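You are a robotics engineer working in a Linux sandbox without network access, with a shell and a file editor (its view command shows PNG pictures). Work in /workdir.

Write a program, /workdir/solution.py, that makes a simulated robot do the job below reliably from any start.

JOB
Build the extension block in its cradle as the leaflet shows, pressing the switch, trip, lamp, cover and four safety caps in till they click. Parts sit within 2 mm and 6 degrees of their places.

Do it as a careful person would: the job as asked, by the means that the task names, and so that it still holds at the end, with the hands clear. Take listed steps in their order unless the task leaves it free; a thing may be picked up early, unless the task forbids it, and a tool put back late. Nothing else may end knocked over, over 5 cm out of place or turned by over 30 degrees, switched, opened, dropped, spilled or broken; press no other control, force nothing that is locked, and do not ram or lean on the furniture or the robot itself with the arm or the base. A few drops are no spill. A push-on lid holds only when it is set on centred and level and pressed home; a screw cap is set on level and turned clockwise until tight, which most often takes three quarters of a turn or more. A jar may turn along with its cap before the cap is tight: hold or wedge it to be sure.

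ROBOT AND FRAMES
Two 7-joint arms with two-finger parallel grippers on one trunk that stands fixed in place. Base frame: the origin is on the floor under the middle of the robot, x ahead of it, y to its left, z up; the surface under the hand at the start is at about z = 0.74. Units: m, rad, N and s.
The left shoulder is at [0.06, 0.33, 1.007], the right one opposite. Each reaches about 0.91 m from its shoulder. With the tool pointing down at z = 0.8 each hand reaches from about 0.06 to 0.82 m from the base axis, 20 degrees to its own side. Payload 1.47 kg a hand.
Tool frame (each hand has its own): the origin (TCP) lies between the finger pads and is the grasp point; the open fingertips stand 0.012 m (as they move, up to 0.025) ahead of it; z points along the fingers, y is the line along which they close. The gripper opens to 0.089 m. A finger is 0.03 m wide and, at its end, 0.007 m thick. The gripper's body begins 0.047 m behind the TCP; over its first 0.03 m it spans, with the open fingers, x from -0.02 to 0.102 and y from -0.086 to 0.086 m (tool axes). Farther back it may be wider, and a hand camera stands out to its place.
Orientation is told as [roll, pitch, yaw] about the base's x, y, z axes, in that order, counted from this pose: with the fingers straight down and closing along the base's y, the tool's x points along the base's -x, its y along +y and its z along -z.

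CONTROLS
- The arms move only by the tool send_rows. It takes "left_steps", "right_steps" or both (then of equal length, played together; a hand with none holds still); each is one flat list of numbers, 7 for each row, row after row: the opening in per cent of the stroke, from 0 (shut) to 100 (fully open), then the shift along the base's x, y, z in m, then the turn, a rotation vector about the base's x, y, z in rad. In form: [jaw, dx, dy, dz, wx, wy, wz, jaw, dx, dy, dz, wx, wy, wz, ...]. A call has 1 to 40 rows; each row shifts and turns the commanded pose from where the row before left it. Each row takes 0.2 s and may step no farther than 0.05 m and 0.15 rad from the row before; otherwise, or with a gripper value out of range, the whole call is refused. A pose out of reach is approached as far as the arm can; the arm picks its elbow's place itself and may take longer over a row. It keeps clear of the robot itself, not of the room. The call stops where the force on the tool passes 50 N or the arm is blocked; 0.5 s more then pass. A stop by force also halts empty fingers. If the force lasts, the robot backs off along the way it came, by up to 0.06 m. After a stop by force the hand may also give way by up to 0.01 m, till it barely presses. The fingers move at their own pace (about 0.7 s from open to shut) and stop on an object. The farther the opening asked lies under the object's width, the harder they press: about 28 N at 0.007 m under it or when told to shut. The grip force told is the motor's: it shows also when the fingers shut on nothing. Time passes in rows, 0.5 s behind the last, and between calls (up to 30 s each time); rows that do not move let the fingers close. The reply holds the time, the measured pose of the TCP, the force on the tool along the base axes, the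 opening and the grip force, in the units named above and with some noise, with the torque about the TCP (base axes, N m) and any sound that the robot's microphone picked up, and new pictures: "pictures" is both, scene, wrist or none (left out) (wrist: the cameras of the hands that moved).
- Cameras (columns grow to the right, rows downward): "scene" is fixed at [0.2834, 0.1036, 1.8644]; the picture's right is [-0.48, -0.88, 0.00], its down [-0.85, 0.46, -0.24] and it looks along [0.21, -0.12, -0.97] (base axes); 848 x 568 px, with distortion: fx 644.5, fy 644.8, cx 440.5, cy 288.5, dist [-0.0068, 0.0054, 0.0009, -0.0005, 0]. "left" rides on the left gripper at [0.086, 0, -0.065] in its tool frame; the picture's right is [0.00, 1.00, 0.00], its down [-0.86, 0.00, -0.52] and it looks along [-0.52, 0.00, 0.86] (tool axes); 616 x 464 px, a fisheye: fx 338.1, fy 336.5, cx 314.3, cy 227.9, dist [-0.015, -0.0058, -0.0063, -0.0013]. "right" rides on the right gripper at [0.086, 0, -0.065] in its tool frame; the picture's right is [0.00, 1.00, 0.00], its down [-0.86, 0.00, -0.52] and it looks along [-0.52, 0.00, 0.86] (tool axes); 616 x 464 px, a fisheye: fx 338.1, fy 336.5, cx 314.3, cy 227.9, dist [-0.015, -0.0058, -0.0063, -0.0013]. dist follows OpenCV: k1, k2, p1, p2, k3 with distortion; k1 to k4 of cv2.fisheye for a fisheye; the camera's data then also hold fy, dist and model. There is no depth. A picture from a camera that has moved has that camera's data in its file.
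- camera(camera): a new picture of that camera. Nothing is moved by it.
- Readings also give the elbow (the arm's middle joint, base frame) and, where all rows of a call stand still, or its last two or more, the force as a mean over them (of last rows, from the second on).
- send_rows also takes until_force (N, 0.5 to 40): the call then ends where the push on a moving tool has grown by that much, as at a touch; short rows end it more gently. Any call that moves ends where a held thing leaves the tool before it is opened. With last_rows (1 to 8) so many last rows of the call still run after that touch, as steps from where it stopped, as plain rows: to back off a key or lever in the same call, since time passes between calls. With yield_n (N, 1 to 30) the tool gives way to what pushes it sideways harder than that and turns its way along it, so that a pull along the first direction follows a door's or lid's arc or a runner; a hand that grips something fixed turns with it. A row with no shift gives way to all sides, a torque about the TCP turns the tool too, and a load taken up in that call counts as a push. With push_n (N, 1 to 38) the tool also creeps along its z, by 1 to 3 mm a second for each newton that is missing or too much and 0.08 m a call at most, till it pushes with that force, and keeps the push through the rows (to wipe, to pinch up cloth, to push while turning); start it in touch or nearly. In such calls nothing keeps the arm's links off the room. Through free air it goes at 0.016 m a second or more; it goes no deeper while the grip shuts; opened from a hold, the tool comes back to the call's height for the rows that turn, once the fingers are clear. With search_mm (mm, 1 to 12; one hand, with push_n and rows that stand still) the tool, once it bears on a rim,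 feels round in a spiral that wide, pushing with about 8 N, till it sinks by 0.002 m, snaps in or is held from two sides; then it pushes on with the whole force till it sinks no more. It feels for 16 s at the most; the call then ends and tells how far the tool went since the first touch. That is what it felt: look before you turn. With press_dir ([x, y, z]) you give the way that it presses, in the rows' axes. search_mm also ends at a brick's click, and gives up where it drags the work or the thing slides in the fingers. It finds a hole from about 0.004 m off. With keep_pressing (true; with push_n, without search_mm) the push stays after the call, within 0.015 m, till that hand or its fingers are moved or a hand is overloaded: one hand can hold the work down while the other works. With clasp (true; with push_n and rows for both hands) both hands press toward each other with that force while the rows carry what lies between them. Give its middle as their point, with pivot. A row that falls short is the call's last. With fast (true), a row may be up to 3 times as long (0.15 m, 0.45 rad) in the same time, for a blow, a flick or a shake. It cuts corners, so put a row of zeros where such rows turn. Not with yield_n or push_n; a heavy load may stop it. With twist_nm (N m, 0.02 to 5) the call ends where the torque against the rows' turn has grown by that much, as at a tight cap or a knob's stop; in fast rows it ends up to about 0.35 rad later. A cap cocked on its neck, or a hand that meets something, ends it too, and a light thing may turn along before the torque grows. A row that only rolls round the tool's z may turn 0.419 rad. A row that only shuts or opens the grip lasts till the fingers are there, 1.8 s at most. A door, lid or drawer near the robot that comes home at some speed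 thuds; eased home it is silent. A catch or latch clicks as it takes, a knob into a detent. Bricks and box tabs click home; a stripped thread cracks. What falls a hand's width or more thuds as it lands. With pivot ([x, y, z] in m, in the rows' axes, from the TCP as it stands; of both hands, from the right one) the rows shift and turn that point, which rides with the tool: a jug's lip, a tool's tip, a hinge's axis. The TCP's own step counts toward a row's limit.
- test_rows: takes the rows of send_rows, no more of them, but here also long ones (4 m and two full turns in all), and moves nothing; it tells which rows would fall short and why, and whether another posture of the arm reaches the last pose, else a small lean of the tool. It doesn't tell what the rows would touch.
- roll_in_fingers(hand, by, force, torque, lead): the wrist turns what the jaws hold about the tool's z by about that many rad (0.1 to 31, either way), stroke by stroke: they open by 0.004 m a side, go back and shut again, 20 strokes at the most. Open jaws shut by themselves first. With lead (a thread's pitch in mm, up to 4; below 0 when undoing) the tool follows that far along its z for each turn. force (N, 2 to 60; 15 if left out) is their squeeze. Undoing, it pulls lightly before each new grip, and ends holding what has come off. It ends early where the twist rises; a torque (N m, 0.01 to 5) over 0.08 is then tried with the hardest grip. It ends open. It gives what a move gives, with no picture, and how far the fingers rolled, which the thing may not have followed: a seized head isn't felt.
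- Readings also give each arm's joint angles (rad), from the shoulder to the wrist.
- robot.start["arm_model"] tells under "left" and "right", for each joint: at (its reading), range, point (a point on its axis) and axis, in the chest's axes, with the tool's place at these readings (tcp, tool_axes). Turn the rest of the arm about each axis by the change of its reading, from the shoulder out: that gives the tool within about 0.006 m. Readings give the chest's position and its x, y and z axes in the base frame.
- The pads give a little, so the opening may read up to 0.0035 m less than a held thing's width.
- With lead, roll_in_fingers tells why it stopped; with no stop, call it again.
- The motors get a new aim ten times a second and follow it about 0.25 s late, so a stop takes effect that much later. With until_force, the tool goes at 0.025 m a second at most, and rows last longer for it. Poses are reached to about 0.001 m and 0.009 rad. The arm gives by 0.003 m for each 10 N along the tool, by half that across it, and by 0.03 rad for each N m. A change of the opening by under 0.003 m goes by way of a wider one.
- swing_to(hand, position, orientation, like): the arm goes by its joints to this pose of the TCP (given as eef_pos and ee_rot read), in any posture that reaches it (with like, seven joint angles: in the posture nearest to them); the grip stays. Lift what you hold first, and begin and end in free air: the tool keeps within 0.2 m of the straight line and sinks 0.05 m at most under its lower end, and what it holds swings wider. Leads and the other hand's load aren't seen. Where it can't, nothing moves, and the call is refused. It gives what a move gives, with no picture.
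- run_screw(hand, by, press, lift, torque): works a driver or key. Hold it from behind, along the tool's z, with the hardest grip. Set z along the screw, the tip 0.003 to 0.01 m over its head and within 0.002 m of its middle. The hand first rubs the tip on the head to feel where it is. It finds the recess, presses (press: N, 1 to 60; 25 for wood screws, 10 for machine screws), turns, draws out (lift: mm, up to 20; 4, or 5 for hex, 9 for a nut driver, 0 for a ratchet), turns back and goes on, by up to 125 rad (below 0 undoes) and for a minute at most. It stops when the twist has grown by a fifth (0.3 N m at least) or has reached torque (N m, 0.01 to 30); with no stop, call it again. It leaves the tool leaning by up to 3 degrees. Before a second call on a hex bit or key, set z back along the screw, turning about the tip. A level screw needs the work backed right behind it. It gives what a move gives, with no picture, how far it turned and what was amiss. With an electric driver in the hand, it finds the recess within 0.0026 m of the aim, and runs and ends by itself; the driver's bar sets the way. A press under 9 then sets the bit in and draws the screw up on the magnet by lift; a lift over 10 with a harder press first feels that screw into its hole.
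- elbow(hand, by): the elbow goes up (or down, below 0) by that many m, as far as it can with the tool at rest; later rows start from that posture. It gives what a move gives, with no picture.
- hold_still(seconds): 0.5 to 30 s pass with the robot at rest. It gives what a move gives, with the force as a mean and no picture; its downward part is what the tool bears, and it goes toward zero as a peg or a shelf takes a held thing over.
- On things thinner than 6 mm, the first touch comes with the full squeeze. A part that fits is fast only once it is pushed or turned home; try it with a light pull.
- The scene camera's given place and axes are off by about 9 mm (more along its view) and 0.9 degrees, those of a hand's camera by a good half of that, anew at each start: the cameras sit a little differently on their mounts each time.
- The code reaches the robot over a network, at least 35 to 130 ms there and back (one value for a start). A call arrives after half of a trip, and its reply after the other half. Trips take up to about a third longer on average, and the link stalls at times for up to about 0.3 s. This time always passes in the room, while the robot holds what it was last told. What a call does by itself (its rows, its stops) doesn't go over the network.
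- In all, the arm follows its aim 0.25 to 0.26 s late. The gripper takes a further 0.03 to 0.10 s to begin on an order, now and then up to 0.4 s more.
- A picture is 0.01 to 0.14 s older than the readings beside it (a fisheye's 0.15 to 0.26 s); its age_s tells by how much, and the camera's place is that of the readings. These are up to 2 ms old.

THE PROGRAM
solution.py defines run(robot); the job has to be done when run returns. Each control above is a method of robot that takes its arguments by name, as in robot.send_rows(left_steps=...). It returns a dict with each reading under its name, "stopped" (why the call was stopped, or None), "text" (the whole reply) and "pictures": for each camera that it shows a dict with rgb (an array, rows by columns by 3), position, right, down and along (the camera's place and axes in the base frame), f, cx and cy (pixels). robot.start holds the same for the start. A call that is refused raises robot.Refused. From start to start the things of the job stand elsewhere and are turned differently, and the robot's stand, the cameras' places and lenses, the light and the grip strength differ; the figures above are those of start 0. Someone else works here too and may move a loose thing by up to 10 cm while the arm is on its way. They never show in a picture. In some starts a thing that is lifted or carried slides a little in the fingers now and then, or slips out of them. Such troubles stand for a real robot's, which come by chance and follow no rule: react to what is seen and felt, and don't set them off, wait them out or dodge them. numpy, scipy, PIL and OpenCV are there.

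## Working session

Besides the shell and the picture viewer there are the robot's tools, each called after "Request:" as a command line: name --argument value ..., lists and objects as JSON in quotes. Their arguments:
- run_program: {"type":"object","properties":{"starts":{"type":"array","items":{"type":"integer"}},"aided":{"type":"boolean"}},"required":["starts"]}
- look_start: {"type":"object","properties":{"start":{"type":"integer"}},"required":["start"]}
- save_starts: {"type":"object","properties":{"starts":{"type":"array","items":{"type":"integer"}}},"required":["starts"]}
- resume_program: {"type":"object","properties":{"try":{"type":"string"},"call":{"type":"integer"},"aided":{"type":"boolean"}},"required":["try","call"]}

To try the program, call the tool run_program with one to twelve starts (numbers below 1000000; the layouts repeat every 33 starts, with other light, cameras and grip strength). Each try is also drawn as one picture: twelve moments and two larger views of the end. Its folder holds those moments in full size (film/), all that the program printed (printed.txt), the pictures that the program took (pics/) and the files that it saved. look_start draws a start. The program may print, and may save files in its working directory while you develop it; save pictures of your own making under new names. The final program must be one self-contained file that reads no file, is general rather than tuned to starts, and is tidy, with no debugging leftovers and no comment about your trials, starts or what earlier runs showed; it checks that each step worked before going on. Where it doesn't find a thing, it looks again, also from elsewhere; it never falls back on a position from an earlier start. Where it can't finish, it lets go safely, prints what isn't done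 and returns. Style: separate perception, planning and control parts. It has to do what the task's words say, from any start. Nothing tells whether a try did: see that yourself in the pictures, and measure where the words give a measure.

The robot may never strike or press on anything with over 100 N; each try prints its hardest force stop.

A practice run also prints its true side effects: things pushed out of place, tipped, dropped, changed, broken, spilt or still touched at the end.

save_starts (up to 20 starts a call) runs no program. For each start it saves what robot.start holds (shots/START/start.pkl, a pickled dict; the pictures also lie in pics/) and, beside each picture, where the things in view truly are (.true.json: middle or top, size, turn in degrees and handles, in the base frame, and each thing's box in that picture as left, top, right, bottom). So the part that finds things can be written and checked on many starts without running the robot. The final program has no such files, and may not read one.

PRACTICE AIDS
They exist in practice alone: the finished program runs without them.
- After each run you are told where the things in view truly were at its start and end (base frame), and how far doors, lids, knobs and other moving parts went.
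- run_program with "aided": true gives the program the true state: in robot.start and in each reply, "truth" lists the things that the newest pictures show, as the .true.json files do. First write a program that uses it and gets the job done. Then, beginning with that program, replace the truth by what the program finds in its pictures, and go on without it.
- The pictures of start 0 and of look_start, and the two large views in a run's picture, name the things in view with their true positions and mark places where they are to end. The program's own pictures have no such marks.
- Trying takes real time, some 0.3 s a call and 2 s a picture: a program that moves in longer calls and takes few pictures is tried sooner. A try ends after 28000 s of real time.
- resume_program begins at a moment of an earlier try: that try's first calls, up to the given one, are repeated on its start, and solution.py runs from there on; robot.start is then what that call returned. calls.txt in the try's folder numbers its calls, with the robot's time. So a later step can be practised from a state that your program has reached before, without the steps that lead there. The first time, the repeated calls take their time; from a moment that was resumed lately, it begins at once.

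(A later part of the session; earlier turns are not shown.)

```bash
cd /workdir && cat src/65_plans.py src/67_routes.py src/70_hand.py
```

```text
# ======================================================================================
# Planning: how a part gets from where it lies to its seat
# ======================================================================================

Stance = collections.namedtuple("Stance", "hand pose tool width")
Stance.__doc__ = "Which hand holds a part, the poses of the part and of the tool, and the width between the pads."
Plan = collections.namedtuple("Plan", "cost pick handover place seats")

REGRASP_COST, HANDOVER_COST, SAME_REST_COST = 4, 5, 15
MEETING_PLACE = np.array([0.44, 0, 0.87])
WITHDRAWAL, PRESS_GAP = 0.11, 0.005


def resembles(tools, other):
    """Which tool poses differ little from another."""
    return (norm(tools[..., :3, 3] - other[:3, 3]) < 0.025) & (np.sum(tools[..., :3, :3] * other[:3, :3], axis=(-1, -2)) > 2.85)


class Station:
    """Where a part is taken up or set down: what that costs for each hand, pose of the part, and grasp."""

    def __init__(self, planner, relief, grasps, poses, easy_tilt, extra=0.0):
        self.arms, self.grasps, self.poses = planner.arms, grasps, np.array(poses)
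        tilts = np.arccos(np.clip(-self.poses[:, 2, :3] @ grasps.poses[:, :3, 2].T, -1, 1))
        self.pose_of, self.grasp_of = np.nonzero(tilts < min(1.1, 2.2 * easy_tilt))
        self.tools = self.poses[self.pose_of] @ grasps.poses[self.grasp_of]
        self.costs = np.array([arm.strain(self.tools) for arm in self.arms])
        self.costs += ((tilts / easy_tilt) ** 2 + extra)[self.pose_of, self.grasp_of]
        near = np.isfinite(self.costs).any(axis=0)
        self.costs[:, near] += relief.crowding(self.tools[near], grasps.widths[self.grasp_of[near]])
        for hand, tool in planner.failures:
            self.costs[hand, resembles(self.tools, tool)] += 2

    def by_grasp(self):
        """The least cost for each hand and grasp."""
        least = np.full((len(self.arms), len(self.grasps.widths)), np.inf)
        for hand, costs in enumerate(self.costs):
            np.minimum.at(least[hand], self.grasp_of, costs)
        return least

    def stance(self, hand, grasp):
        """The best stance with a grasp that the arm can really take; those that it cannot are struck out."""
        options = np.flatnonzero(self.grasp_of == grasp)
        best = options[np.argmin(self.costs[hand, options])]
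        tool = self.tools[best]
        if np.isfinite(self.costs[hand, best]):
            if self.arms[hand].reaches(tool, backed(tool, STANDOFF), shifted(tool, 0.08 * Z)):
                return Stance(hand, self.poses[self.pose_of[best]], tool, self.grasps.widths[grasp])
            self.costs[hand, resembles(self.tools, tool)] = np.inf
        return None


def cheapest(stations, hands=(0, 1)):
    """The cheapest way for one hand to serve all the stations with one grasp: its cost and its stances."""
    for _ in range(60):
        totals = (stations[0].grasps.weakness + sum(station.by_grasp() for station in stations))[list(hands)]
        hand, grasp = np.unravel_index(np.argmin(totals), totals.shape)
        if np.isinf(totals[hand, grasp]):
            break
        stances = [station.stance(hands[hand], grasp) for station in stations]
        if all(stances):
            return totals[hand, grasp], stances
    return np.inf, [None] * len(stations)


class Planner:
    """Chooses hands, grasps and the places in between."""

    def __init__(self, bench, arms):
        self.bench, self.arms = bench, arms
        self.failures = []

    def _source(self, part, relief):
        """A thin part that lies a little askew may also be pinched as if it lay square."""
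        kind, poses, extra = part.kind, [], []
        for pose in part.pose @ kind.twins[:3 if kind.round else 1]:
            poses.append(pose)
            extra.append(0)
            for axis in pose[:3, :3].T[np.abs(pose[2, :3]) < 0.45]:
                square = about(part.centre, shortest_turn(axis, unit(axis * (1, 1, 0)))) @ pose
                if 0.3 * MM < norm(apply(square, kind.shape.corners) - apply(pose, kind.shape.corners)).max() < 0.0035:
                    poses.append(square)
                    extra.append(0.5)
        return Station(self, relief, grasps_of(kind), poses, 0.6, np.c_[extra])

    def _mat(self, kind, rest, near, relief):
        spots = relief.free_spots(kind, rest, near)
        return Station(self, relief, grasps_of(kind), np.reshape(spots, (-1, 4, 4)), 0.6)

    def _direct(self, source, target, extra, seats):
        cost, (pick, place) = cheapest([source, target])
        return Plan(cost + extra, pick, None, place, seats)

    def _handed_over(self, source, target, extra, seats, bound):
        """The best plan under a bound in which one hand takes the part up and the other sets it down."""
        grasps, best = source.grasps, Plan(bound, None, None, None, seats)
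        for giver, taker in ((0, 1), (1, 0)):
            costs = [grasps.weakness + station.by_grasp()[hand] for station, hand in ((source, giver), (target, taker))]
            first, second = (np.argsort(cost)[:800] for cost in costs)
            totals = (costs[0][first, None] + costs[1][second] + extra + HANDOVER_COST).ravel()
            pairs = np.argsort(totals)[:min(np.sum(totals < best.cost), 150000)]
            pairs = np.array([first[pairs // len(second)], second[pairs % len(second)], pairs])
            apart = (pair for some in np.array_split(pairs, pairs.shape[1] // 2000 + 1, axis=1)
                     for pair in some.T[grasps.gaps(*some[:2]) > 0.003])
            for given, taken, pair in itertools.islice(apart, 300):
                pick, place = source.stance(giver, given), target.stance(taker, taken)
                handover = pick and place and self._meeting(pick, place)
                if handover:
                    best = Plan(totals[pair], pick, handover, place, seats)
                    break
        return best if best.pick else best._replace(cost=np.inf)

    def _meeting(self, pick, place):
        """Stances in the air for the two grasps: each hand on its own side, the taker's camera looking down."""
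        grasps = np.array([inverse(stance.pose) @ stance.tool for stance in (pick, place)])
        wrists = backed(grasps, Arm.WRIST)[:, :3, 3]
        level = shortest_turn(unit(wrists[0] - wrists[1]) * (place.hand - pick.hand), Y)
        middle = grasps[:, :3, 3].mean(axis=0)
        rotations = [turn(X * lean) @ turn(Y * roll) @ level for lean in (0, -0.35, 0.35) for roll in np.arange(16) * np.pi / 8]
        poses = np.array([pose_of(rotation, MEETING_PLACE - rotation @ middle) for rotation in rotations])
        tools = poses[:, None] @ grasps
        costs = (tools[:, 1] @ NOMINAL_MOUNT)[:, 2, 2] + np.sum(np.square(1 + tools[:, :, 2, 2]), axis=1)
        costs += sum(self.arms[stance.hand].strain(tools[:, k]) for k, stance in enumerate((pick, place)))
        relief = self.bench.relief()
        lifts = np.max([relief.lift(tools[:, k], hand_cloud(STROKE)) for k in range(2)] + [0 * costs], axis=0)
        for best in np.argsort(costs + 10 * lifts)[:12]:
            pose = shifted(poses[best], lifts[best] * Z)
            stances = [Stance(stance.hand, pose, pose @ grasp, stance.width) for stance, grasp in zip((pick, place), grasps)]
            if all(self.arms[s.hand].reaches(s.tool, backed(s.tool, WITHDRAWAL)) for s in stances):
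                return stances
        return None

    def seat(self, kind, seat, relief):
        grasps = grasps_of(kind)
        return Station(self, relief, grasps, self.bench.shell @ seat @ kind.twins, 0.38, grasps.weakness / 2)

    def plan(self, part, seat, without=()):
        """The best next move of a part: into its seat, or else to a place from where it gets there."""
        kind, relief = part.kind, self.bench.relief(but=[part, *without])
        source, target = self._source(part, relief), self.seat(kind, seat, relief)
        plans = [self._direct(source, target, 0, True)]
        if plans[0].cost > REGRASP_COST + 3:
            near = (self.bench.shell @ seat)[:2, 3] * (1, 0.5)
            upright = self._mat(kind, kind.rests[0], near, relief)
            extra = REGRASP_COST + cheapest([target])[0]
            plans.append(self._direct(source, upright, extra, False))
            plans.append(self._handed_over(source, target, 0, True, min(plan.cost for plan in plans)))
            plans.append(self._handed_over(source, upright, extra, False, min(plan.cost for plan in plans)))
            if min(plan.cost for plan in plans) > SAME_REST_COST + extra:
                plans.append(self._direct(source, self._mat(kind, kind.nearest_rest(part.pose), near, relief), SAME_REST_COST + extra, False))
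        best = min(plans, key=lambda plan: plan.cost)
        return best if np.isfinite(best.cost) else None

    def clearing(self, part):
        """A plan that takes a part out of the way, to the mat."""
        relief = self.bench.relief(but=[part])
        mat = self._mat(part.kind, part.kind.nearest_rest(part.pose), part.centre[:2], self.bench.relief())
        plan = self._direct(self._source(part, relief), mat, 0, False)
        return plan if plan.pick else None

    def release(self, hand, load, width):
        """A stance in which a hand can lay what it holds on the mat."""
        relief, kind = self.bench.relief(), load.kind
        rests = (kind.rests[:, None] @ kind.twins[::max(1, len(kind.twins) // 4)]).reshape(-1, 4, 4)
        hanging = pose_of(TOOL_DOWN) @ load.pose
        hanging = shifted(hanging, -np.r_[kind.centre(hanging)[:2], apply(hanging, kind.shape.corners)[:, 2].min()])
        options = [(shifted(spot, Z * drop), 2 - spot[2, 2] + 500 * drop + 10 * (rest is hanging)) for rest in (*rests, hanging)
                   for spot in relief.free_spots(kind, rest, MEETING_PLACE[:2]) for drop in (0, 0.004)]
        poses, extra = [pose for pose, _ in options], [cost for _, cost in options]
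        grasp = Grasps([(inverse(load.pose), width, 0)])
        return cheapest([Station(self, relief, grasp, np.reshape(poses, (-1, 4, 4)), 0.6, np.c_[extra])], (hand,))[1][0]

    def pressing(self, point):
        """A stance in which shut fingers press straight down on a point of what is seated."""
        grasp = Grasps([(pose_of(TOOL_DOWN, fingertip_lead(0) * Z), 0, 0)])
        poses = shifted(turned_copies(pose_of(self.bench.shell[:3, :3]), 12), point + PRESS_GAP * Z)
        return cheapest([Station(self, self.bench.relief(), grasp, poses, 0.6)])[1][0]

    def spare(self, part, stance):
        """How much wider than a part the jaws should open as they come in."""
        spares = np.array([0.012, 0.008, LEAST_SPARE]).clip(0, STROKE - stance.width)
        crowding = self.bench.relief(but=[part]).crowding(np.array([stance.tool] * 3), np.full(3, stance.width), spares)
        return spares[np.argmin(crowding + (0, 0.4, 1.6))]


# ======================================================================================
# Planning: ways through the air, and places to look from
# ======================================================================================

STRIDE = 0.04


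def routes(arm, joints, start, goal, cloud, relief):
    """Ways over everything to a goal, the best first: each a rise, and the poses from there on."""
    posture = arm.posture(goal, margin=-0.2)
    if posture is None:
        return
    blend, angle = arm.attitudes(start, joints, goal, posture)
    ways = []
    for pull in (0, 0.08, 0.18):
        first, last = (shifted(pose, -X * np.clip(pose[0, 3] - 0.45, 0, pull)) for pose in (start, goal))
        way = last[:3, 3] - first[:3, 3]
        shares = np.linspace(0, 1, 2 + int(max(norm(way) / STRIDE, angle / 0.115)))
        poses = [pose_of(blend(share), first[:3, 3] + share * way) for share in shares]
        poses = np.array([start, *line(start, first, STRIDE), *poses, *line(last, goal, STRIDE)] if pull else poses)
        lifts = relief.lift(poses, cloud)
        poses[:, 2, 3] = poses[:, 2, 3].clip((poses[:, 2, 3] + lifts)[lifts > 0].max(initial=0))
        ways.append((lifts.max().clip(0) + 0.3 * pull, poses))
    for _, poses in sorted(ways, key=lambda way: way[0]):
        rise = line(start, poses[0], 0.025) if poses[0, 2, 3] > start[2, 3] else []
        yield rise, list(poses[1:]) + ([poses[-1], *line(poses[-1], goal, 0.025)] if poses[-1, 2, 3] > goal[2, 3] else [])


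def camera_pose(point, distance, rotation):
    """The tool pose with that attitude from which the camera looks straight at a point."""
    return pose_of(rotation, point - rotation @ apply(NOMINAL_MOUNT, distance * Z))


def viewpoints(arm, relief, point, distance, heading):
    """Two tool poses that see a point from different sides, the first from near a heading."""
    bearing = np.arctan2(*(point - arm.shoulder)[1::-1])
    looks = np.array(list(itertools.product(np.array([0.4, 1.0, 1.7, 2.3, 2.9, -2.3, -1.7, -1.0, -0.4]),
                                            (0, -0.3, -0.55, 0.3), (0, 0.03, 0.07))))
    tools = np.array([camera_pose(point, distance + farther, attitude(bearing + arm.outward * yaw, pitch))
                      for yaw, pitch, farther in looks])
    costs = arm.strain(tools) / 2 + 2 * np.abs(looks[:, 1]) + 20 * looks[:, 2]
    costs[relief.lift(tools, hand_cloud(STROKE), aside=12, above=12) > 0] = np.inf
    chosen, wishes = [], 0.5 * np.abs(np.angle(np.exp(1j * (looks[:, 0] - heading))))
    for _ in range(2):
        best = next((k for k in np.argsort(costs + wishes)[:30] if np.isfinite(costs[k]) and arm.reaches(tools[k])), None)
        if best is not None:
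            chosen.append(tools[best])
            wishes = 2.5 * np.abs(np.abs(looks[:, 0] - looks[best, 0]) - 1.3)
    return chosen


# ======================================================================================
# Control: the hands
# ======================================================================================

SHUT = 0.0015
MOST_ROWS = 40
OPEN_AIR = np.array([(0.5, 0.3, 0.94), (0.52, 0.3, 1.02), (0.43, 0.33, 0.92)])
ROW_GRAIN = np.repeat([1e-4, 1e-3], 3)  # rows are sent in steps that the robot takes without rounding


class Setback(Exception):
    """A step did not work out; the scene has to be looked at again."""


class Link:
    """The robot, with its latest readings and how many latches it has heard take and let go."""

    def __init__(self, robot):
        self.robot, self.readings = robot, robot.start
        self.clicks = self.pops = 0

    def call(self, control, **arguments):
        try:
            self.readings = getattr(self.robot, control)(**arguments)
        except self.robot.Refused as refusal:
            raise Setback(f"{control} was refused: {refusal}") from None
        sounds = str(self.readings.get("heard"))
        self.clicks += sounds.count("snap") + sounds.count("click")
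        self.pops += sounds.count("pop")
        return self.readings


class Hand:
    """Moves one tool and keeps track of the pose and opening that it was told, and of what it holds."""

    def __init__(self, link, index):
        self.link, self.index, self.side = link, index, ("left", "right")[index]
        self.arm = Arm(link.robot.start, self.side)
        self.mount = NOMINAL_MOUNT
        self.aim, self.jaw, self.load = self.pose, STROKE, None

    @property
    def pose(self):
        return tool_pose(self.link.readings, self.side)

    @property
    def joints(self):
        return np.array(self.link.readings[f"{self.side}_joint angles"])

    @property
    def opening(self):
        return self.link.readings[f"{self.side}_width"]

    @property
    def wound_up(self):
        """Whether the arm has drifted into a posture with little room left in its joints."""
        return np.abs(self.joints[[0, 2, 4]]).max() > 2

    def look(self):
        self.follow([self.aim] * 2, pictures="wrist")
        return View(self.link.readings["pictures"][self.side], self.pose, self.opening, self.mount)

    def set_jaw(self, opening):
        self.jaw = min(opening, STROKE)
        self.follow([self.aim])

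    def _rows(self, poses):
        """The argument that takes the tool through some poses, and the aims on the way."""
        rows, aims = [], [self.aim]
        for pose in poses:
            step = np.round(step_between(aims[-1], pose) / ROW_GRAIN) * ROW_GRAIN
            rows += [100 * self.jaw / STROKE, *step.tolist()]
            aims.append(nudged(aims[-1], step))
        return {f"{self.side}_steps": rows}, aims

    def can_follow(self, poses):
        rows = self._rows(poses[::-math.ceil(len(poses) / MOST_ROWS)][::-1])[0]
        return "short" not in self.link.robot.test_rows(**rows)["text"]

    def follow(self, poses, **options):
        """Sends the tool through the poses, a row each. Tells whether it came to the last."""
        for first in range(0, len(poses), MOST_ROWS):
            rows, aims = self._rows(poses[first:first + MOST_ROWS])
            reply = self.link.call("send_rows", **rows, **options)
            arrived = not reply["stopped"] and "out of reach" not in reply["text"]
            self.aim = aims[-1] if arrived else self.pose
            if "row's line" in str(reply["stopped"]):
                way = [pose for start, end in itertools.pairwise(aims) for pose in line(start, end, ROW_GRAIN[0])]
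                self.aim = way[np.argmin(norm(np.array(way)[:, :3, 3] - self.aim[:3, 3]))]
            if self.load and self.opening < SHUT:
                raise Setback(f"the {self.load.kind.name} slipped out of the fingers")
            if not arrived:
                return False
        return True

    def glide(self, goal, step=0.025, **options):
        """A straight move, by at most `step` a row."""
        return self.follow(line(self.aim, goal, step), **options)

    def swing(self, goal):
        """Goes to a pose by the joints, into the plainest posture. Tells whether the robot found a way."""
        angles = Rotation.from_matrix(goal[:3, :3] @ TOOL_DOWN).as_euler("xyz")
        try:
            reply = self.link.call("swing_to", hand=self.side, position=goal[:3, 3].tolist(),
                                   orientation=angles.tolist(), like=self.arm.posture(goal).tolist())
        except Setback:
            return False
        self.aim = self.pose if reply["stopped"] else goal
        return not reply["stopped"]


class Mover:
    """Takes a hand across the bench while the other one waits at its side."""

    def __init__(self, hands, bench, planner):
        self.hands, self.bench, self.planner = hands, bench, planner

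    def parking(self, hand):
        return pose_of(attitude(1.2 * hand.arm.outward), (0.33, 0.5 * hand.arm.outward, 0.97))

    def parked(self, hand):
        return norm(hand.aim[:3, 3] - self.parking(hand)[:3, 3]) < 0.02

    def park(self, hand):
        if not self.parked(hand):
            self.travel(hand, self.parking(hand), alone=False)

    def travel(self, hand, goal, jaw=None, alone=True):
        if not self.reach(hand, goal, jaw, alone):
            self.planner.failures.append((hand.index, goal))
            raise Setback(f"the {hand.side} arm found no way to its goal")

    def reach(self, hand, goal, jaw=None, alone=True):
        """Goes to a pose and sets the jaws on the way. Tells whether it got there."""
        if alone:
            self.park(self.hands[1 - hand.index])
        if not hand.wound_up and self._go(hand, goal, jaw) and not hand.wound_up:
            return True
        self._unwind(hand)
        return self._go(hand, goal, jaw)

    def _unwind(self, hand):
        """Takes the arm to an easy posture in open air."""
        places = OPEN_AIR * (1, hand.arm.outward, 1)
        for place in places:
            if not self._go(hand, pose_of(hand.aim[:3, :3], place)):
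                hand.glide(shifted(hand.aim, Z * max(0, place[2] - hand.aim[2, 3])))
            if any(hand.swing(pose_of(attitude(np.pi), end)) for end in places):
                return

    def _go(self, hand, goal, jaw=None):
        other, jaw = self.hands[1 - hand.index], hand.jaw if jaw is None else jaw
        cloud = np.vstack([hand_cloud(hand.opening, hand.load), hand_cloud(max(jaw, hand.opening * bool(hand.load)))])
        relief = self.bench.relief(also=gripper(other.aim, other.opening))
        for rise, onward in routes(hand.arm, hand.joints, hand.aim, goal, cloud, relief):
            if hand.can_follow(rise + onward):
                if not hand.follow(rise):
                    break
                hand.jaw = jaw
                return hand.follow(onward)
        return False
```

```bash
cd /workdir && cat src/75_scout.py src/80_fitter.py src/90_job.py
```

```text
# ======================================================================================
# Control: going to look
# ======================================================================================

# The point looked at (y outward), the tool's pitch and the camera's distance.
SURVEY_LOOKS = ((0.48, 0.35, 0.45, 0.26), (0.73, 0.35, 0.05, 0.28), (0.73, 0.11, 0.05, 0.28), (0.48, 0.11, 0.45, 0.26))
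# The tool's yaw and pitch, the camera's distance, the jaws' opening, and how far along the shell it looks.
CALIBRATION_LOOKS = ((0, 0.45, 0.2, 0.089, 0.08), (0, -0.15, 0.16, 0.045, -0.07), (1.57, 0, 0.17, 0.02, 0.06),
                     (2.9, 0.3, 0.17, 0.066, -0.03), (4.5, 0.3, 0.19, 0.03, 0.04))
SEARCH_POINTS = [np.array([x, y, TABLE_TOP]) for x in (0.42, 0.62, 0.78) for y in (0, 0.22, -0.22, 0.44, -0.44)]


class Scout:
    """Moves the cameras to where they are needed and keeps the picture of the bench up to date."""

    def __init__(self, hands, bench, mover):
        self.hands, self.bench, self.mover = hands, bench, mover
        self.heading = 0.4

    def _look_from(self, hand, tools, jaw=STROKE):
        """The view from the first of some poses that the arm reaches, as a list of one or none."""
        for tool in tools:
            if hand.arm.posture(tool) is not None and self.mover.reach(hand, tool, jaw):
                return [hand.look()]
        return []

    def _look_at(self, point, distance):
        """Views of a point from two sides, by the hand that is nearer or out already."""
        relief = self.bench.relief()
        for hand in sorted(self.hands, key=lambda h: 0.12 * self.mover.parked(h) - h.arm.outward * point[1]):
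            tools = viewpoints(hand.arm, relief, point, distance, self.heading)
            if tools:
                return [view for tool in tools for view in self._look_from(hand, [tool])]
        return []

    def _finder(self, views):
        return Finder([Evidence(view, self.bench.shell) for view in views], self.bench.shell)

    def survey(self):
        """Finds the shell, trues up both cameras on it, and then finds everything else."""
        bench, views, shells = self.bench, [], []
        for hand in self.hands:
            own = []
            for x, y, pitch, distance in SURVEY_LOOKS:
                point = np.array([x, y * hand.arm.outward, BOARD_TOP])
                yaw = np.arctan2(*(point - hand.arm.shoulder)[1::-1]) + self.heading * hand.arm.outward
                own += self._look_from(hand, [camera_pose(point, distance, attitude(yaw, p)) for p in (pitch, pitch - 0.25)])
            shells.append(self._calibrate(hand, shells[0] if shells else self._finder(own).find_shell()))
            bench.shell = nudged(shells[0], step_between(shells[0], shells[-1]) / 2)
            for view in own:
                view.set_mount(hand.mount)
            views += own
        finder = self._finder(views)
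        bench.leaflet = finder.find_leaflet()
        finder.blank([(LEAFLET, bench.leaflet)])
        bench.loose = finder.take_stock(bench.missing())
        bench.clutter = finder.clutter()

    def _calibrate(self, hand, shell):
        views, outward = [], hand.arm.outward
        for yaw, pitch, distance, jaw, along in CALIBRATION_LOOKS:
            point = shell[:3, 3] + (0, along * outward, 0.008)
            views += self._look_from(hand, [camera_pose(point, distance, attitude(outward * yaw + s, pitch)) for s in (0, 0.3, -0.3)], jaw)
        mount, shell, share = max((calibrate(views, start) for start in shell @ SHELL_KIND.twins), key=lambda fit: fit[2])
        if share < 0.5:
            raise Setback("the shell was not made out")
        hand.mount = mount
        return shell

    def search(self, kind):
        """Looks for a part whose place is not known: first where it was last, then everywhere."""
        bench = self.bench
        last = bench.last_seen.get(kind)
        for point in SEARCH_POINTS if last is None else [last, *sorted(SEARCH_POINTS, key=lambda p: norm(p - last))]:
            views = self._look_at(point, 0.22)
            if views:
                finder = self._finder(views)
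                finder.blank([(LEAFLET, bench.leaflet), *bench.parts()])
                bench.loose += finder.take_stock(bench.missing(), (point[:2] - 0.16, point[:2] + 0.16))
            if any(part.kind is kind for part in bench.loose):
                return
        raise Setback(f"no {kind.name} was found")

    def inspect(self, part):
        """Finds the exact pose of a part and of its neighbours. Gives the finder for a last look."""
        bench = self.bench
        finder = self._finder(self._look_at(part.centre, 0.14 + 0.25 * part.kind.shape.size[0]))
        finder.blank([(LEAFLET, bench.leaflet)])
        for other in bench.loose:
            if other is not part and norm(other.centre - part.centre) < 0.05 + (other.kind.shape.size[0] + part.kind.shape.size[0]) / 2:
                sighting = finder.fit(other.kind, other.pose)
                if sighting.trust > 1 and sighting.seen > 1500:
                    other.pose = finder.settle(sighting).pose
        finder.blank(bench.parts(but=[part]))
        sighting = finder.identify(part, 0.04) if finder.sights else None
        if sighting is None:
            bench.lose(part)
            raise Setback(f"the {part.kind.name} is not where it was")
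        part.pose = sighting.pose
        return finder

    def recheck(self, part, hand, finder):
        """A last look from just above a part. Gives the small motion by which its pose was corrected."""
        kind, before, last = part.kind, part.pose, self._finder([hand.look()])
        last.blank([(LEAFLET, self.bench.leaflet), *self.bench.parts(but=[part])])
        finder = Finder(finder.sights + last.sights, finder.shell)
        part.pose = kind.nearest_twin(finder.confirm(finder.fit(kind, before, FINE)).pose, before)
        distance, angle = kind.offset(part.pose, before)
        if distance > 0.004 or angle > 0.2 or last.fit(kind, part.pose, FINE).traced < 0.5:
            raise Setback(f"the {kind.name} does not lie as it seemed to")
        return part.pose @ inverse(before)

    def check_load(self, hand, helper=None):
        """Finds how a part lies in the fingers, and trues up the shell behind it. Tells whether the part has slid."""
        load, views = hand.load, [each.look() for each in (hand, helper) if each]
        finder, tool = self._finder(views), views[0].tool
        if helper:
            finder.sights[0].blank(jaws(views[1].tool, views[1].opening))
            finder.sights[1].blank(jaws(tool, views[0].opening))
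        seen = inverse(tool) @ finder.find_held(load.kind, tool @ load.pose, tool).pose
        slid = norm(apply(seen, load.kind.shape.corners) - apply(load.pose, load.kind.shape.corners)).max() > 0.0025
        load.pose = nudged(load.pose, step_between(load.pose, seen) * (1 if slid else 0.5))
        if not helper:
            self._track(finder, [(load.kind.shape, tool @ load.pose)])
        return slid

    def _outside(self):
        """What shows of the block, with its place in the shell's frame."""
        return (COVER, COVER_KIND.seats[0]) if self.bench.covered else (SHELL, np.eye(4))

    def _track(self, finder, also=()):
        """Trues up the shell's pose, since the board can slide. Tells whether the block was made out."""
        bench, (shape, place) = self.bench, self._outside()
        others = [body for body in bench.parts() if body[0] is not shape]
        pose, found, share = finder.follow(shape, bench.shell @ place, [*others, *also])
        if found < 100 or share < 0.48:
            return False
        step = step_between(bench.shell, pose @ inverse(place))
        bench.shell = nudged(bench.shell, step * (1 - 1 / (1 + found / 400 + (norm(step[:3]) / 0.0009) ** 4)))
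        return True

    def _sits(self, finder, kind, seat):
        goal = self.bench.shell @ seat
        sighting = finder.find_seated(kind, goal, [(SHELL, self.bench.shell), *self.bench.parts(but=[seat])])
        distance, angle = kind.offset(sighting.pose, goal)
        return sighting.traced > 0.8 and distance < 0.002 and angle < 0.11

    def check_seat(self, kind, seat):
        """Whether a part is seen in its seat by the hand that has just left it, or else from two other sides."""
        views = [min(self.hands, key=self.mover.parked).look()]
        for again in (False, True):
            if again:
                views = self._look_at(kind.centre(self.bench.shell @ seat), 0.15 + 0.25 * kind.shape.size[0])
            finder = self._finder(views)
            if views and self._track(finder) and self._sits(finder, kind, seat):
                return True
        return False

    def audit(self):
        """Looks the block over from end to end. Gives those of its unlatched parts that are not seen in their seats."""
        bench = self.bench
        finder = self._finder([view for x in (-0.08, 0.05) for view in self._look_at(apply(bench.shell, x * X + 0.02 * Z), 0.17)])
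        if not (finder.sights and self._track(finder)):
            self._find_block()
            raise Setback("the block was not where it had been")
        return [(kind, seat) for kind, seat in bench.seated
                if not (bench.covered or kind.clicks or kind.slender or self._sits(finder, kind, seat))]

    def _find_block(self):
        """Looks for a block that has been moved a good way."""
        bench, (shape, place) = self.bench, self._outside()
        views, steps = self._look_at(bench.shell[:3, 3], 0.3), np.arange(-0.12, 0.13, 0.02)
        finder = Finder([Evidence(view) for view in views], None)
        pose = finder.find_upright(COVER_KIND if bench.covered else SHELL_KIND, bench.shell @ place, steps, steps, 4 * steps)
        if views and finder.follow(shape, pose, ())[2] > 0.35:
            bench.shell = finder.follow(shape, pose, ())[0] @ inverse(place)


# ======================================================================================
# Control: taking parts up, handing them over, and putting them in
# ======================================================================================

GIVE = 0.0005  # metres that the aim has to go on for each newton of push
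PROBES = [0, *(0.0012 * way for way in (X, -X, Y, -Y)), *(0.0015 * (s * X + t * Y) for s in BOTH for t in BOTH)]


class Fitter:
    """Carries out plans."""

    def __init__(self, hands, bench, planner, mover, scout):
        self.hands, self.bench, self.planner, self.mover, self.scout = hands, bench, planner, mover, scout
        self.link = hands[0].link
        self.meddled = False  # whether a part has been over the block and did not end in its seat

    def carry_out(self, part, plan, finder):
        """Moves a part as planned. Tells whether a click was heard as it went in."""
        hand, place = self.hands[plan.place.hand], inverse(self.bench.shell) @ plan.place.pose
        self._pick(part, plan.pick, finder)
        if plan.handover:
            self._hand_over(*plan.handover)
        self.meddled, clicks = plan.seats, self.link.clicks
        if not plan.seats:
            self._lower(hand, self._hover(hand, place))
        elif not any(self._insert(hand, self._hover(hand, place), probes) for probes in (PROBES[:5], PROBES)):
            self._fail(hand, plan.place.tool, f"the {part.kind.name} did not go into its seat")
        self._let_go(hand, part)
        self.meddled = False
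        return self.link.clicks > clicks

    def _fail(self, hand, tool, reason):
        self.planner.failures.append((hand.index, tool))
        raise Setback(reason)

    def _pick(self, part, stance, finder):
        hand = self.hands[stance.hand]
        self.mover.travel(hand, backed(stance.tool, STANDOFF), stance.width + self.planner.spare(part, stance))
        self._seize(hand, part.kind, stance, self.scout.recheck(part, hand, finder) @ stance.tool)
        self.bench.lose(part)

    def _seize(self, hand, kind, stance, tool):
        """Comes in along the fingers, feels for the ground under a flat part, shuts, and checks the width held."""
        opening, standoff = hand.jaw, backed(tool, STANDOFF)
        hand.follow([*line(hand.aim, standoff, 0.005), *line(standoff, tool, 0.005)], until_force=5)
        if norm(step_between(hand.pose, tool)[:3]) < 0.003:
            if apply(tool, hand_cloud(stance.width))[:, 2].min() < ground_level(self.bench.shell, tool[:3, 3]) + 0.0015:
                hand.glide(shifted(hand.aim, -0.003 * Z), 0.001, until_force=2.5)
            hand.set_jaw(0)
            if hand.opening > SHUT and abs(hand.opening - stance.width) < 0.0032:
                miss = apply(inverse(hand.pose), tool[:3, 3])
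                hand.load = Part(kind, shifted(inverse(stance.tool) @ stance.pose, miss * (1, 0, 1)))
                return
            hand.set_jaw(opening)
        hand.glide(standoff, 0.01)
        self._fail(hand, tool, f"the fingers did not get hold of the {kind.name}")

    def _hand_over(self, giving, taking):
        giver, taker = self.hands[giving.hand], self.hands[taking.hand]
        self.mover.travel(giver, giving.tool)
        self.mover.travel(taker, backed(taking.tool, WITHDRAWAL), taking.width + 2 * LEAST_SPARE, alone=False)
        try:
            taker.glide(backed(taking.tool, STANDOFF))
            self.scout.check_load(giver, taker)
            grasp = inverse(taking.pose) @ taking.tool
            pair = Grasps([(inverse(giver.load.pose), giving.width, 0), (grasp, taking.width, 0)])
            if pair.gaps([0], [1])[0] < 0.001:
                raise Setback(f"the {giver.load.kind.name} has slid too far to be handed over")
            self._seize(taker, giver.load.kind, taking, giver.pose @ giver.load.pose @ grasp)
            giver.load = None
            giver.set_jaw(giving.width + 2 * LEAST_SPARE)
        finally:
            empty = taker if giver.load else giver
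            empty.glide(backed(empty.aim, WITHDRAWAL), 0.02)
            self.mover.park(empty)

    def _hover(self, hand, place):
        """Brings a part over a place in the shell's frame and trues it up there. Gives the tool's pose for that place."""
        relief, tool = self.bench.relief(), self.bench.shell @ place @ inverse(hand.load.pose)
        lift = max(0.022, relief.lift(tool[None], hand_cloud(hand.opening, hand.load), aside=8, above=8)[0])
        if norm(hand.aim[:3, 3] - tool[:3, 3]) > lift:
            self.mover.travel(hand, shifted(tool, lift * Z))
        else:
            hand.glide(shifted(tool, lift * Z), 0.01)
        slid = self.scout.check_load(hand)
        tool = self.bench.shell @ place @ inverse(hand.load.pose)
        if slid and np.isinf(self.bench.relief().crowding(tool[None], np.array([hand.opening]))[0]):
            raise Setback(f"the {hand.load.kind.name} has slid too far in the fingers")
        hand.glide(shifted(tool, lift * Z), 0.005)
        return tool

    def _sink(self, hand, tool, force, step):
        """Goes straight down until it pushes with about that force. Gives the height left to the tool's goal."""
        bottom = min(tool[2, 3], hand.aim[2, 3]) - force * GIVE
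        hand.glide(shifted(hand.aim, Z * (bottom - hand.aim[2, 3])), step, until_force=force)
        return hand.pose[2, 3] - tool[2, 3]

    def _lower(self, hand, tool):
        if self._sink(hand, tool, 3, 0.004) > 0.005:
            self._fail(hand, tool, f"something is in the way of the {hand.load.kind.name}")

    def _insert(self, hand, tool, probes):
        """Lowers a part and pushes it home; where it catches, it is lifted and tried a little aside. Tells whether it went in."""
        kind, clicks = hand.load.kind, self.link.clicks
        for probe in probes:
            if probe is not PROBES[0]:
                lifted = shifted(hand.aim, 0.004 * Z)
                hand.follow([lifted, shifted(tool, probe + Z * (lifted[2, 3] - tool[2, 3]))])
            if self._sink(hand, tool, 5, 0.004) < 0.003 or self._sink(hand, tool, 10, 0.002) < 0.003:
                for force in (8, 14, 19) if kind.clicks else (8,):
                    if force == 8 or self.link.clicks == clicks:
                        hand.glide(shifted(hand.aim, Z * (hand.pose[2, 3] - force * GIVE - hand.aim[2, 3])), 0.002)
            if hand.pose[2, 3] - tool[2, 3] < 0.002 or self.link.clicks > clicks:
                return True
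        hand.glide(shifted(hand.aim, Z * max(0.004, tool[2, 3] + 0.018 - hand.aim[2, 3])), 0.01)
        return False

    def _let_go(self, hand, part):
        """Takes the push off, opens a little and draws back."""
        hand.glide(hand.pose, 0.01)
        part.pose, hand.load = hand.pose @ hand.load.pose, None
        self.bench.loose.append(part)
        hand.set_jaw(hand.opening + LEAST_SPARE)
        hand.glide(backed(hand.aim, STANDOFF), 0.012)

    def press(self, kind, seat):
        """Presses with shut fingers on a part that lies in its seat. Tells whether that made a click."""
        clicks = self.link.clicks
        for point in apply(self.bench.shell @ seat, kind.press_points):
            stance = self.planner.pressing(point)
            if stance:
                hand, tool = self.hands[stance.hand], shifted(stance.tool, -PRESS_GAP * Z)
                self.mover.travel(hand, shifted(tool, 0.015 * Z), 0)
                self._sink(hand, tool, 16 if kind.clicks else 6, 0.002)
                hand.glide(shifted(tool, 0.03 * Z), 0.01)
        return self.link.clicks > clicks

    def empty_hands(self):
        """Lays down on the mat whatever a hand still holds."""
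        for hand in self.hands:
            if hand.load and hand.opening < SHUT:
                self.bench.last_seen[hand.load.kind] = np.r_[hand.pose[:2, 3], TABLE_TOP]
                hand.load = None
            if hand.load:
                stance = self.planner.release(hand.index, hand.load, hand.opening)
                if stance is None:
                    raise Setback(f"there is no place to lay down the {hand.load.kind.name}")
                self._lower(hand, self._hover(hand, inverse(self.bench.shell) @ stance.pose))
                self._let_go(hand, Part(hand.load.kind, stance.pose))


# ======================================================================================
# The job
# ======================================================================================

ATTEMPTS = 16


class Job:
    """Puts the parts in, in the leaflet's order."""

    def __init__(self, robot):
        self.link = Link(robot)
        self.hands = [Hand(self.link, index) for index in range(2)]
        self.bench = Bench()
        self.planner = Planner(self.bench, [hand.arm for hand in self.hands])
        self.mover = Mover(self.hands, self.bench, self.planner)
        self.scout = Scout(self.hands, self.bench, self.mover)
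        self.fitter = Fitter(self.hands, self.bench, self.planner, self.mover, self.scout)
        self.pressed, self.audit_due = [], False

    def remaining(self):
        return [(kind, seat) for kind in KINDS for seat in kind.seats
                if not any(seat is taken for _, taken in self.bench.seated)]

    def work(self):
        self.persist(self.scout.survey)
        while self.remaining():
            self.audit_due = self.remaining()[0][0] is COVER_KIND
            self.persist(lambda: self.advance(*self.remaining()[0]))

    def persist(self, step):
        """Repeats a step until it is done; after a setback the hands are emptied and the looks come from elsewhere."""
        for _ in range(ATTEMPTS):
            try:
                self.fitter.empty_hands()
                if step() is not False:
                    self.scout.heading = 0.4
                    return
            except Setback as setback:
                print(f"Trying again: {setback}.")
                self.scout.heading += 1.3
                self.audit_due |= self.fitter.meddled
        raise Setback("too many attempts at one step")

    def advance(self, kind, seat):
        """Takes a part one move nearer to a seat. Tells whether it is home."""
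        if self.audit_due and not self.audit():
            return False
        bench, goal = self.bench, self.bench.shell @ seat
        if not any(part.kind is kind for part in bench.loose):
            self.scout.search(kind)
        part = max((part for part in bench.loose if part.kind is kind),
                   key=lambda part: part.centre[1] + 2 * kind.overlaps(goal, part.pose))
        finder = self.scout.inspect(part)
        distance, angle = kind.offset(part.pose, goal)
        if distance < 0.004 and angle < 0.2 and not any(seat is other for other in self.pressed):
            self.pressed.append(seat)
            return self.accept(part, seat, self.fitter.press(kind, seat))
        plan = self.planner.plan(part, seat)
        if plan is None:
            self.make_room(part, seat)
            return False
        clicked = self.fitter.carry_out(part, plan, finder)
        return plan.seats and self.accept(part, seat, clicked or kind.clicks and self.fitter.press(kind, seat))

    def accept(self, part, seat, clicked):
        """A part counts as done once it has clicked or is seen in its seat."""
        self.bench.seat(part, seat)
        if not (self.scout.check_seat(part.kind, seat) or clicked):
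            self.bench.unseat(part.kind, seat)
            raise Setback(f"the {part.kind.name} is not seen in its seat")
        if self.link.pops:
            self.link.pops = 0
            for kind, taken in self.bench.seated:
                if kind.clicks:
                    self.fitter.press(kind, taken)
        return True

    def audit(self):
        """Tells whether all that was put in is still in place; what is not has to be done again."""
        upset = [entry for entry in self.scout.audit() if not self.scout.check_seat(*entry)]
        for kind, seat in upset:
            self.bench.unseat(kind, seat)
        self.audit_due = self.fitter.meddled = False
        return not upset

    def make_room(self, part, seat):
        """Takes away the nearest of the parts that block a part or its seat."""
        bench = self.bench
        own = np.vstack([apply(pose, part.kind.shape.cloud[::10]) for pose in (part.pose, bench.shell @ seat)])
        gaps = {other: other.kind.shape.distance(apply(inverse(other.pose), own)).min() for other in bench.loose}
        near = sorted((other for other in gaps if other is not part and gaps[other] < 0.06), key=gaps.get)
        for other in near if self.planner.plan(part, seat, without=near) else ():
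            if self.planner.clearing(other):
                finder = self.scout.inspect(other)
                plan = self.planner.clearing(other)
                if plan:
                    self.fitter.carry_out(other, plan, finder)
                    return
        raise Setback(f"no way was found to take up the {part.kind.name} and put it in")

    def leave(self):
        """Lets go of everything and takes both hands out of the way."""
        for step in (self.fitter.empty_hands, *(functools.partial(self.mover.park, hand) for hand in self.hands)):
            try:
                step()
            except Setback as setback:
                print(f"While leaving: {setback}.")


def run(robot):
    job = Job(robot)
    try:
        job.work()
    except Setback as setback:
        print(f"Giving up: {setback}.")
    job.leave()
    undone = [kind.name for kind, _ in job.remaining()]
    print(f"Not done: {', '.join(undone)}." if undone else "The extension block is built.")
```

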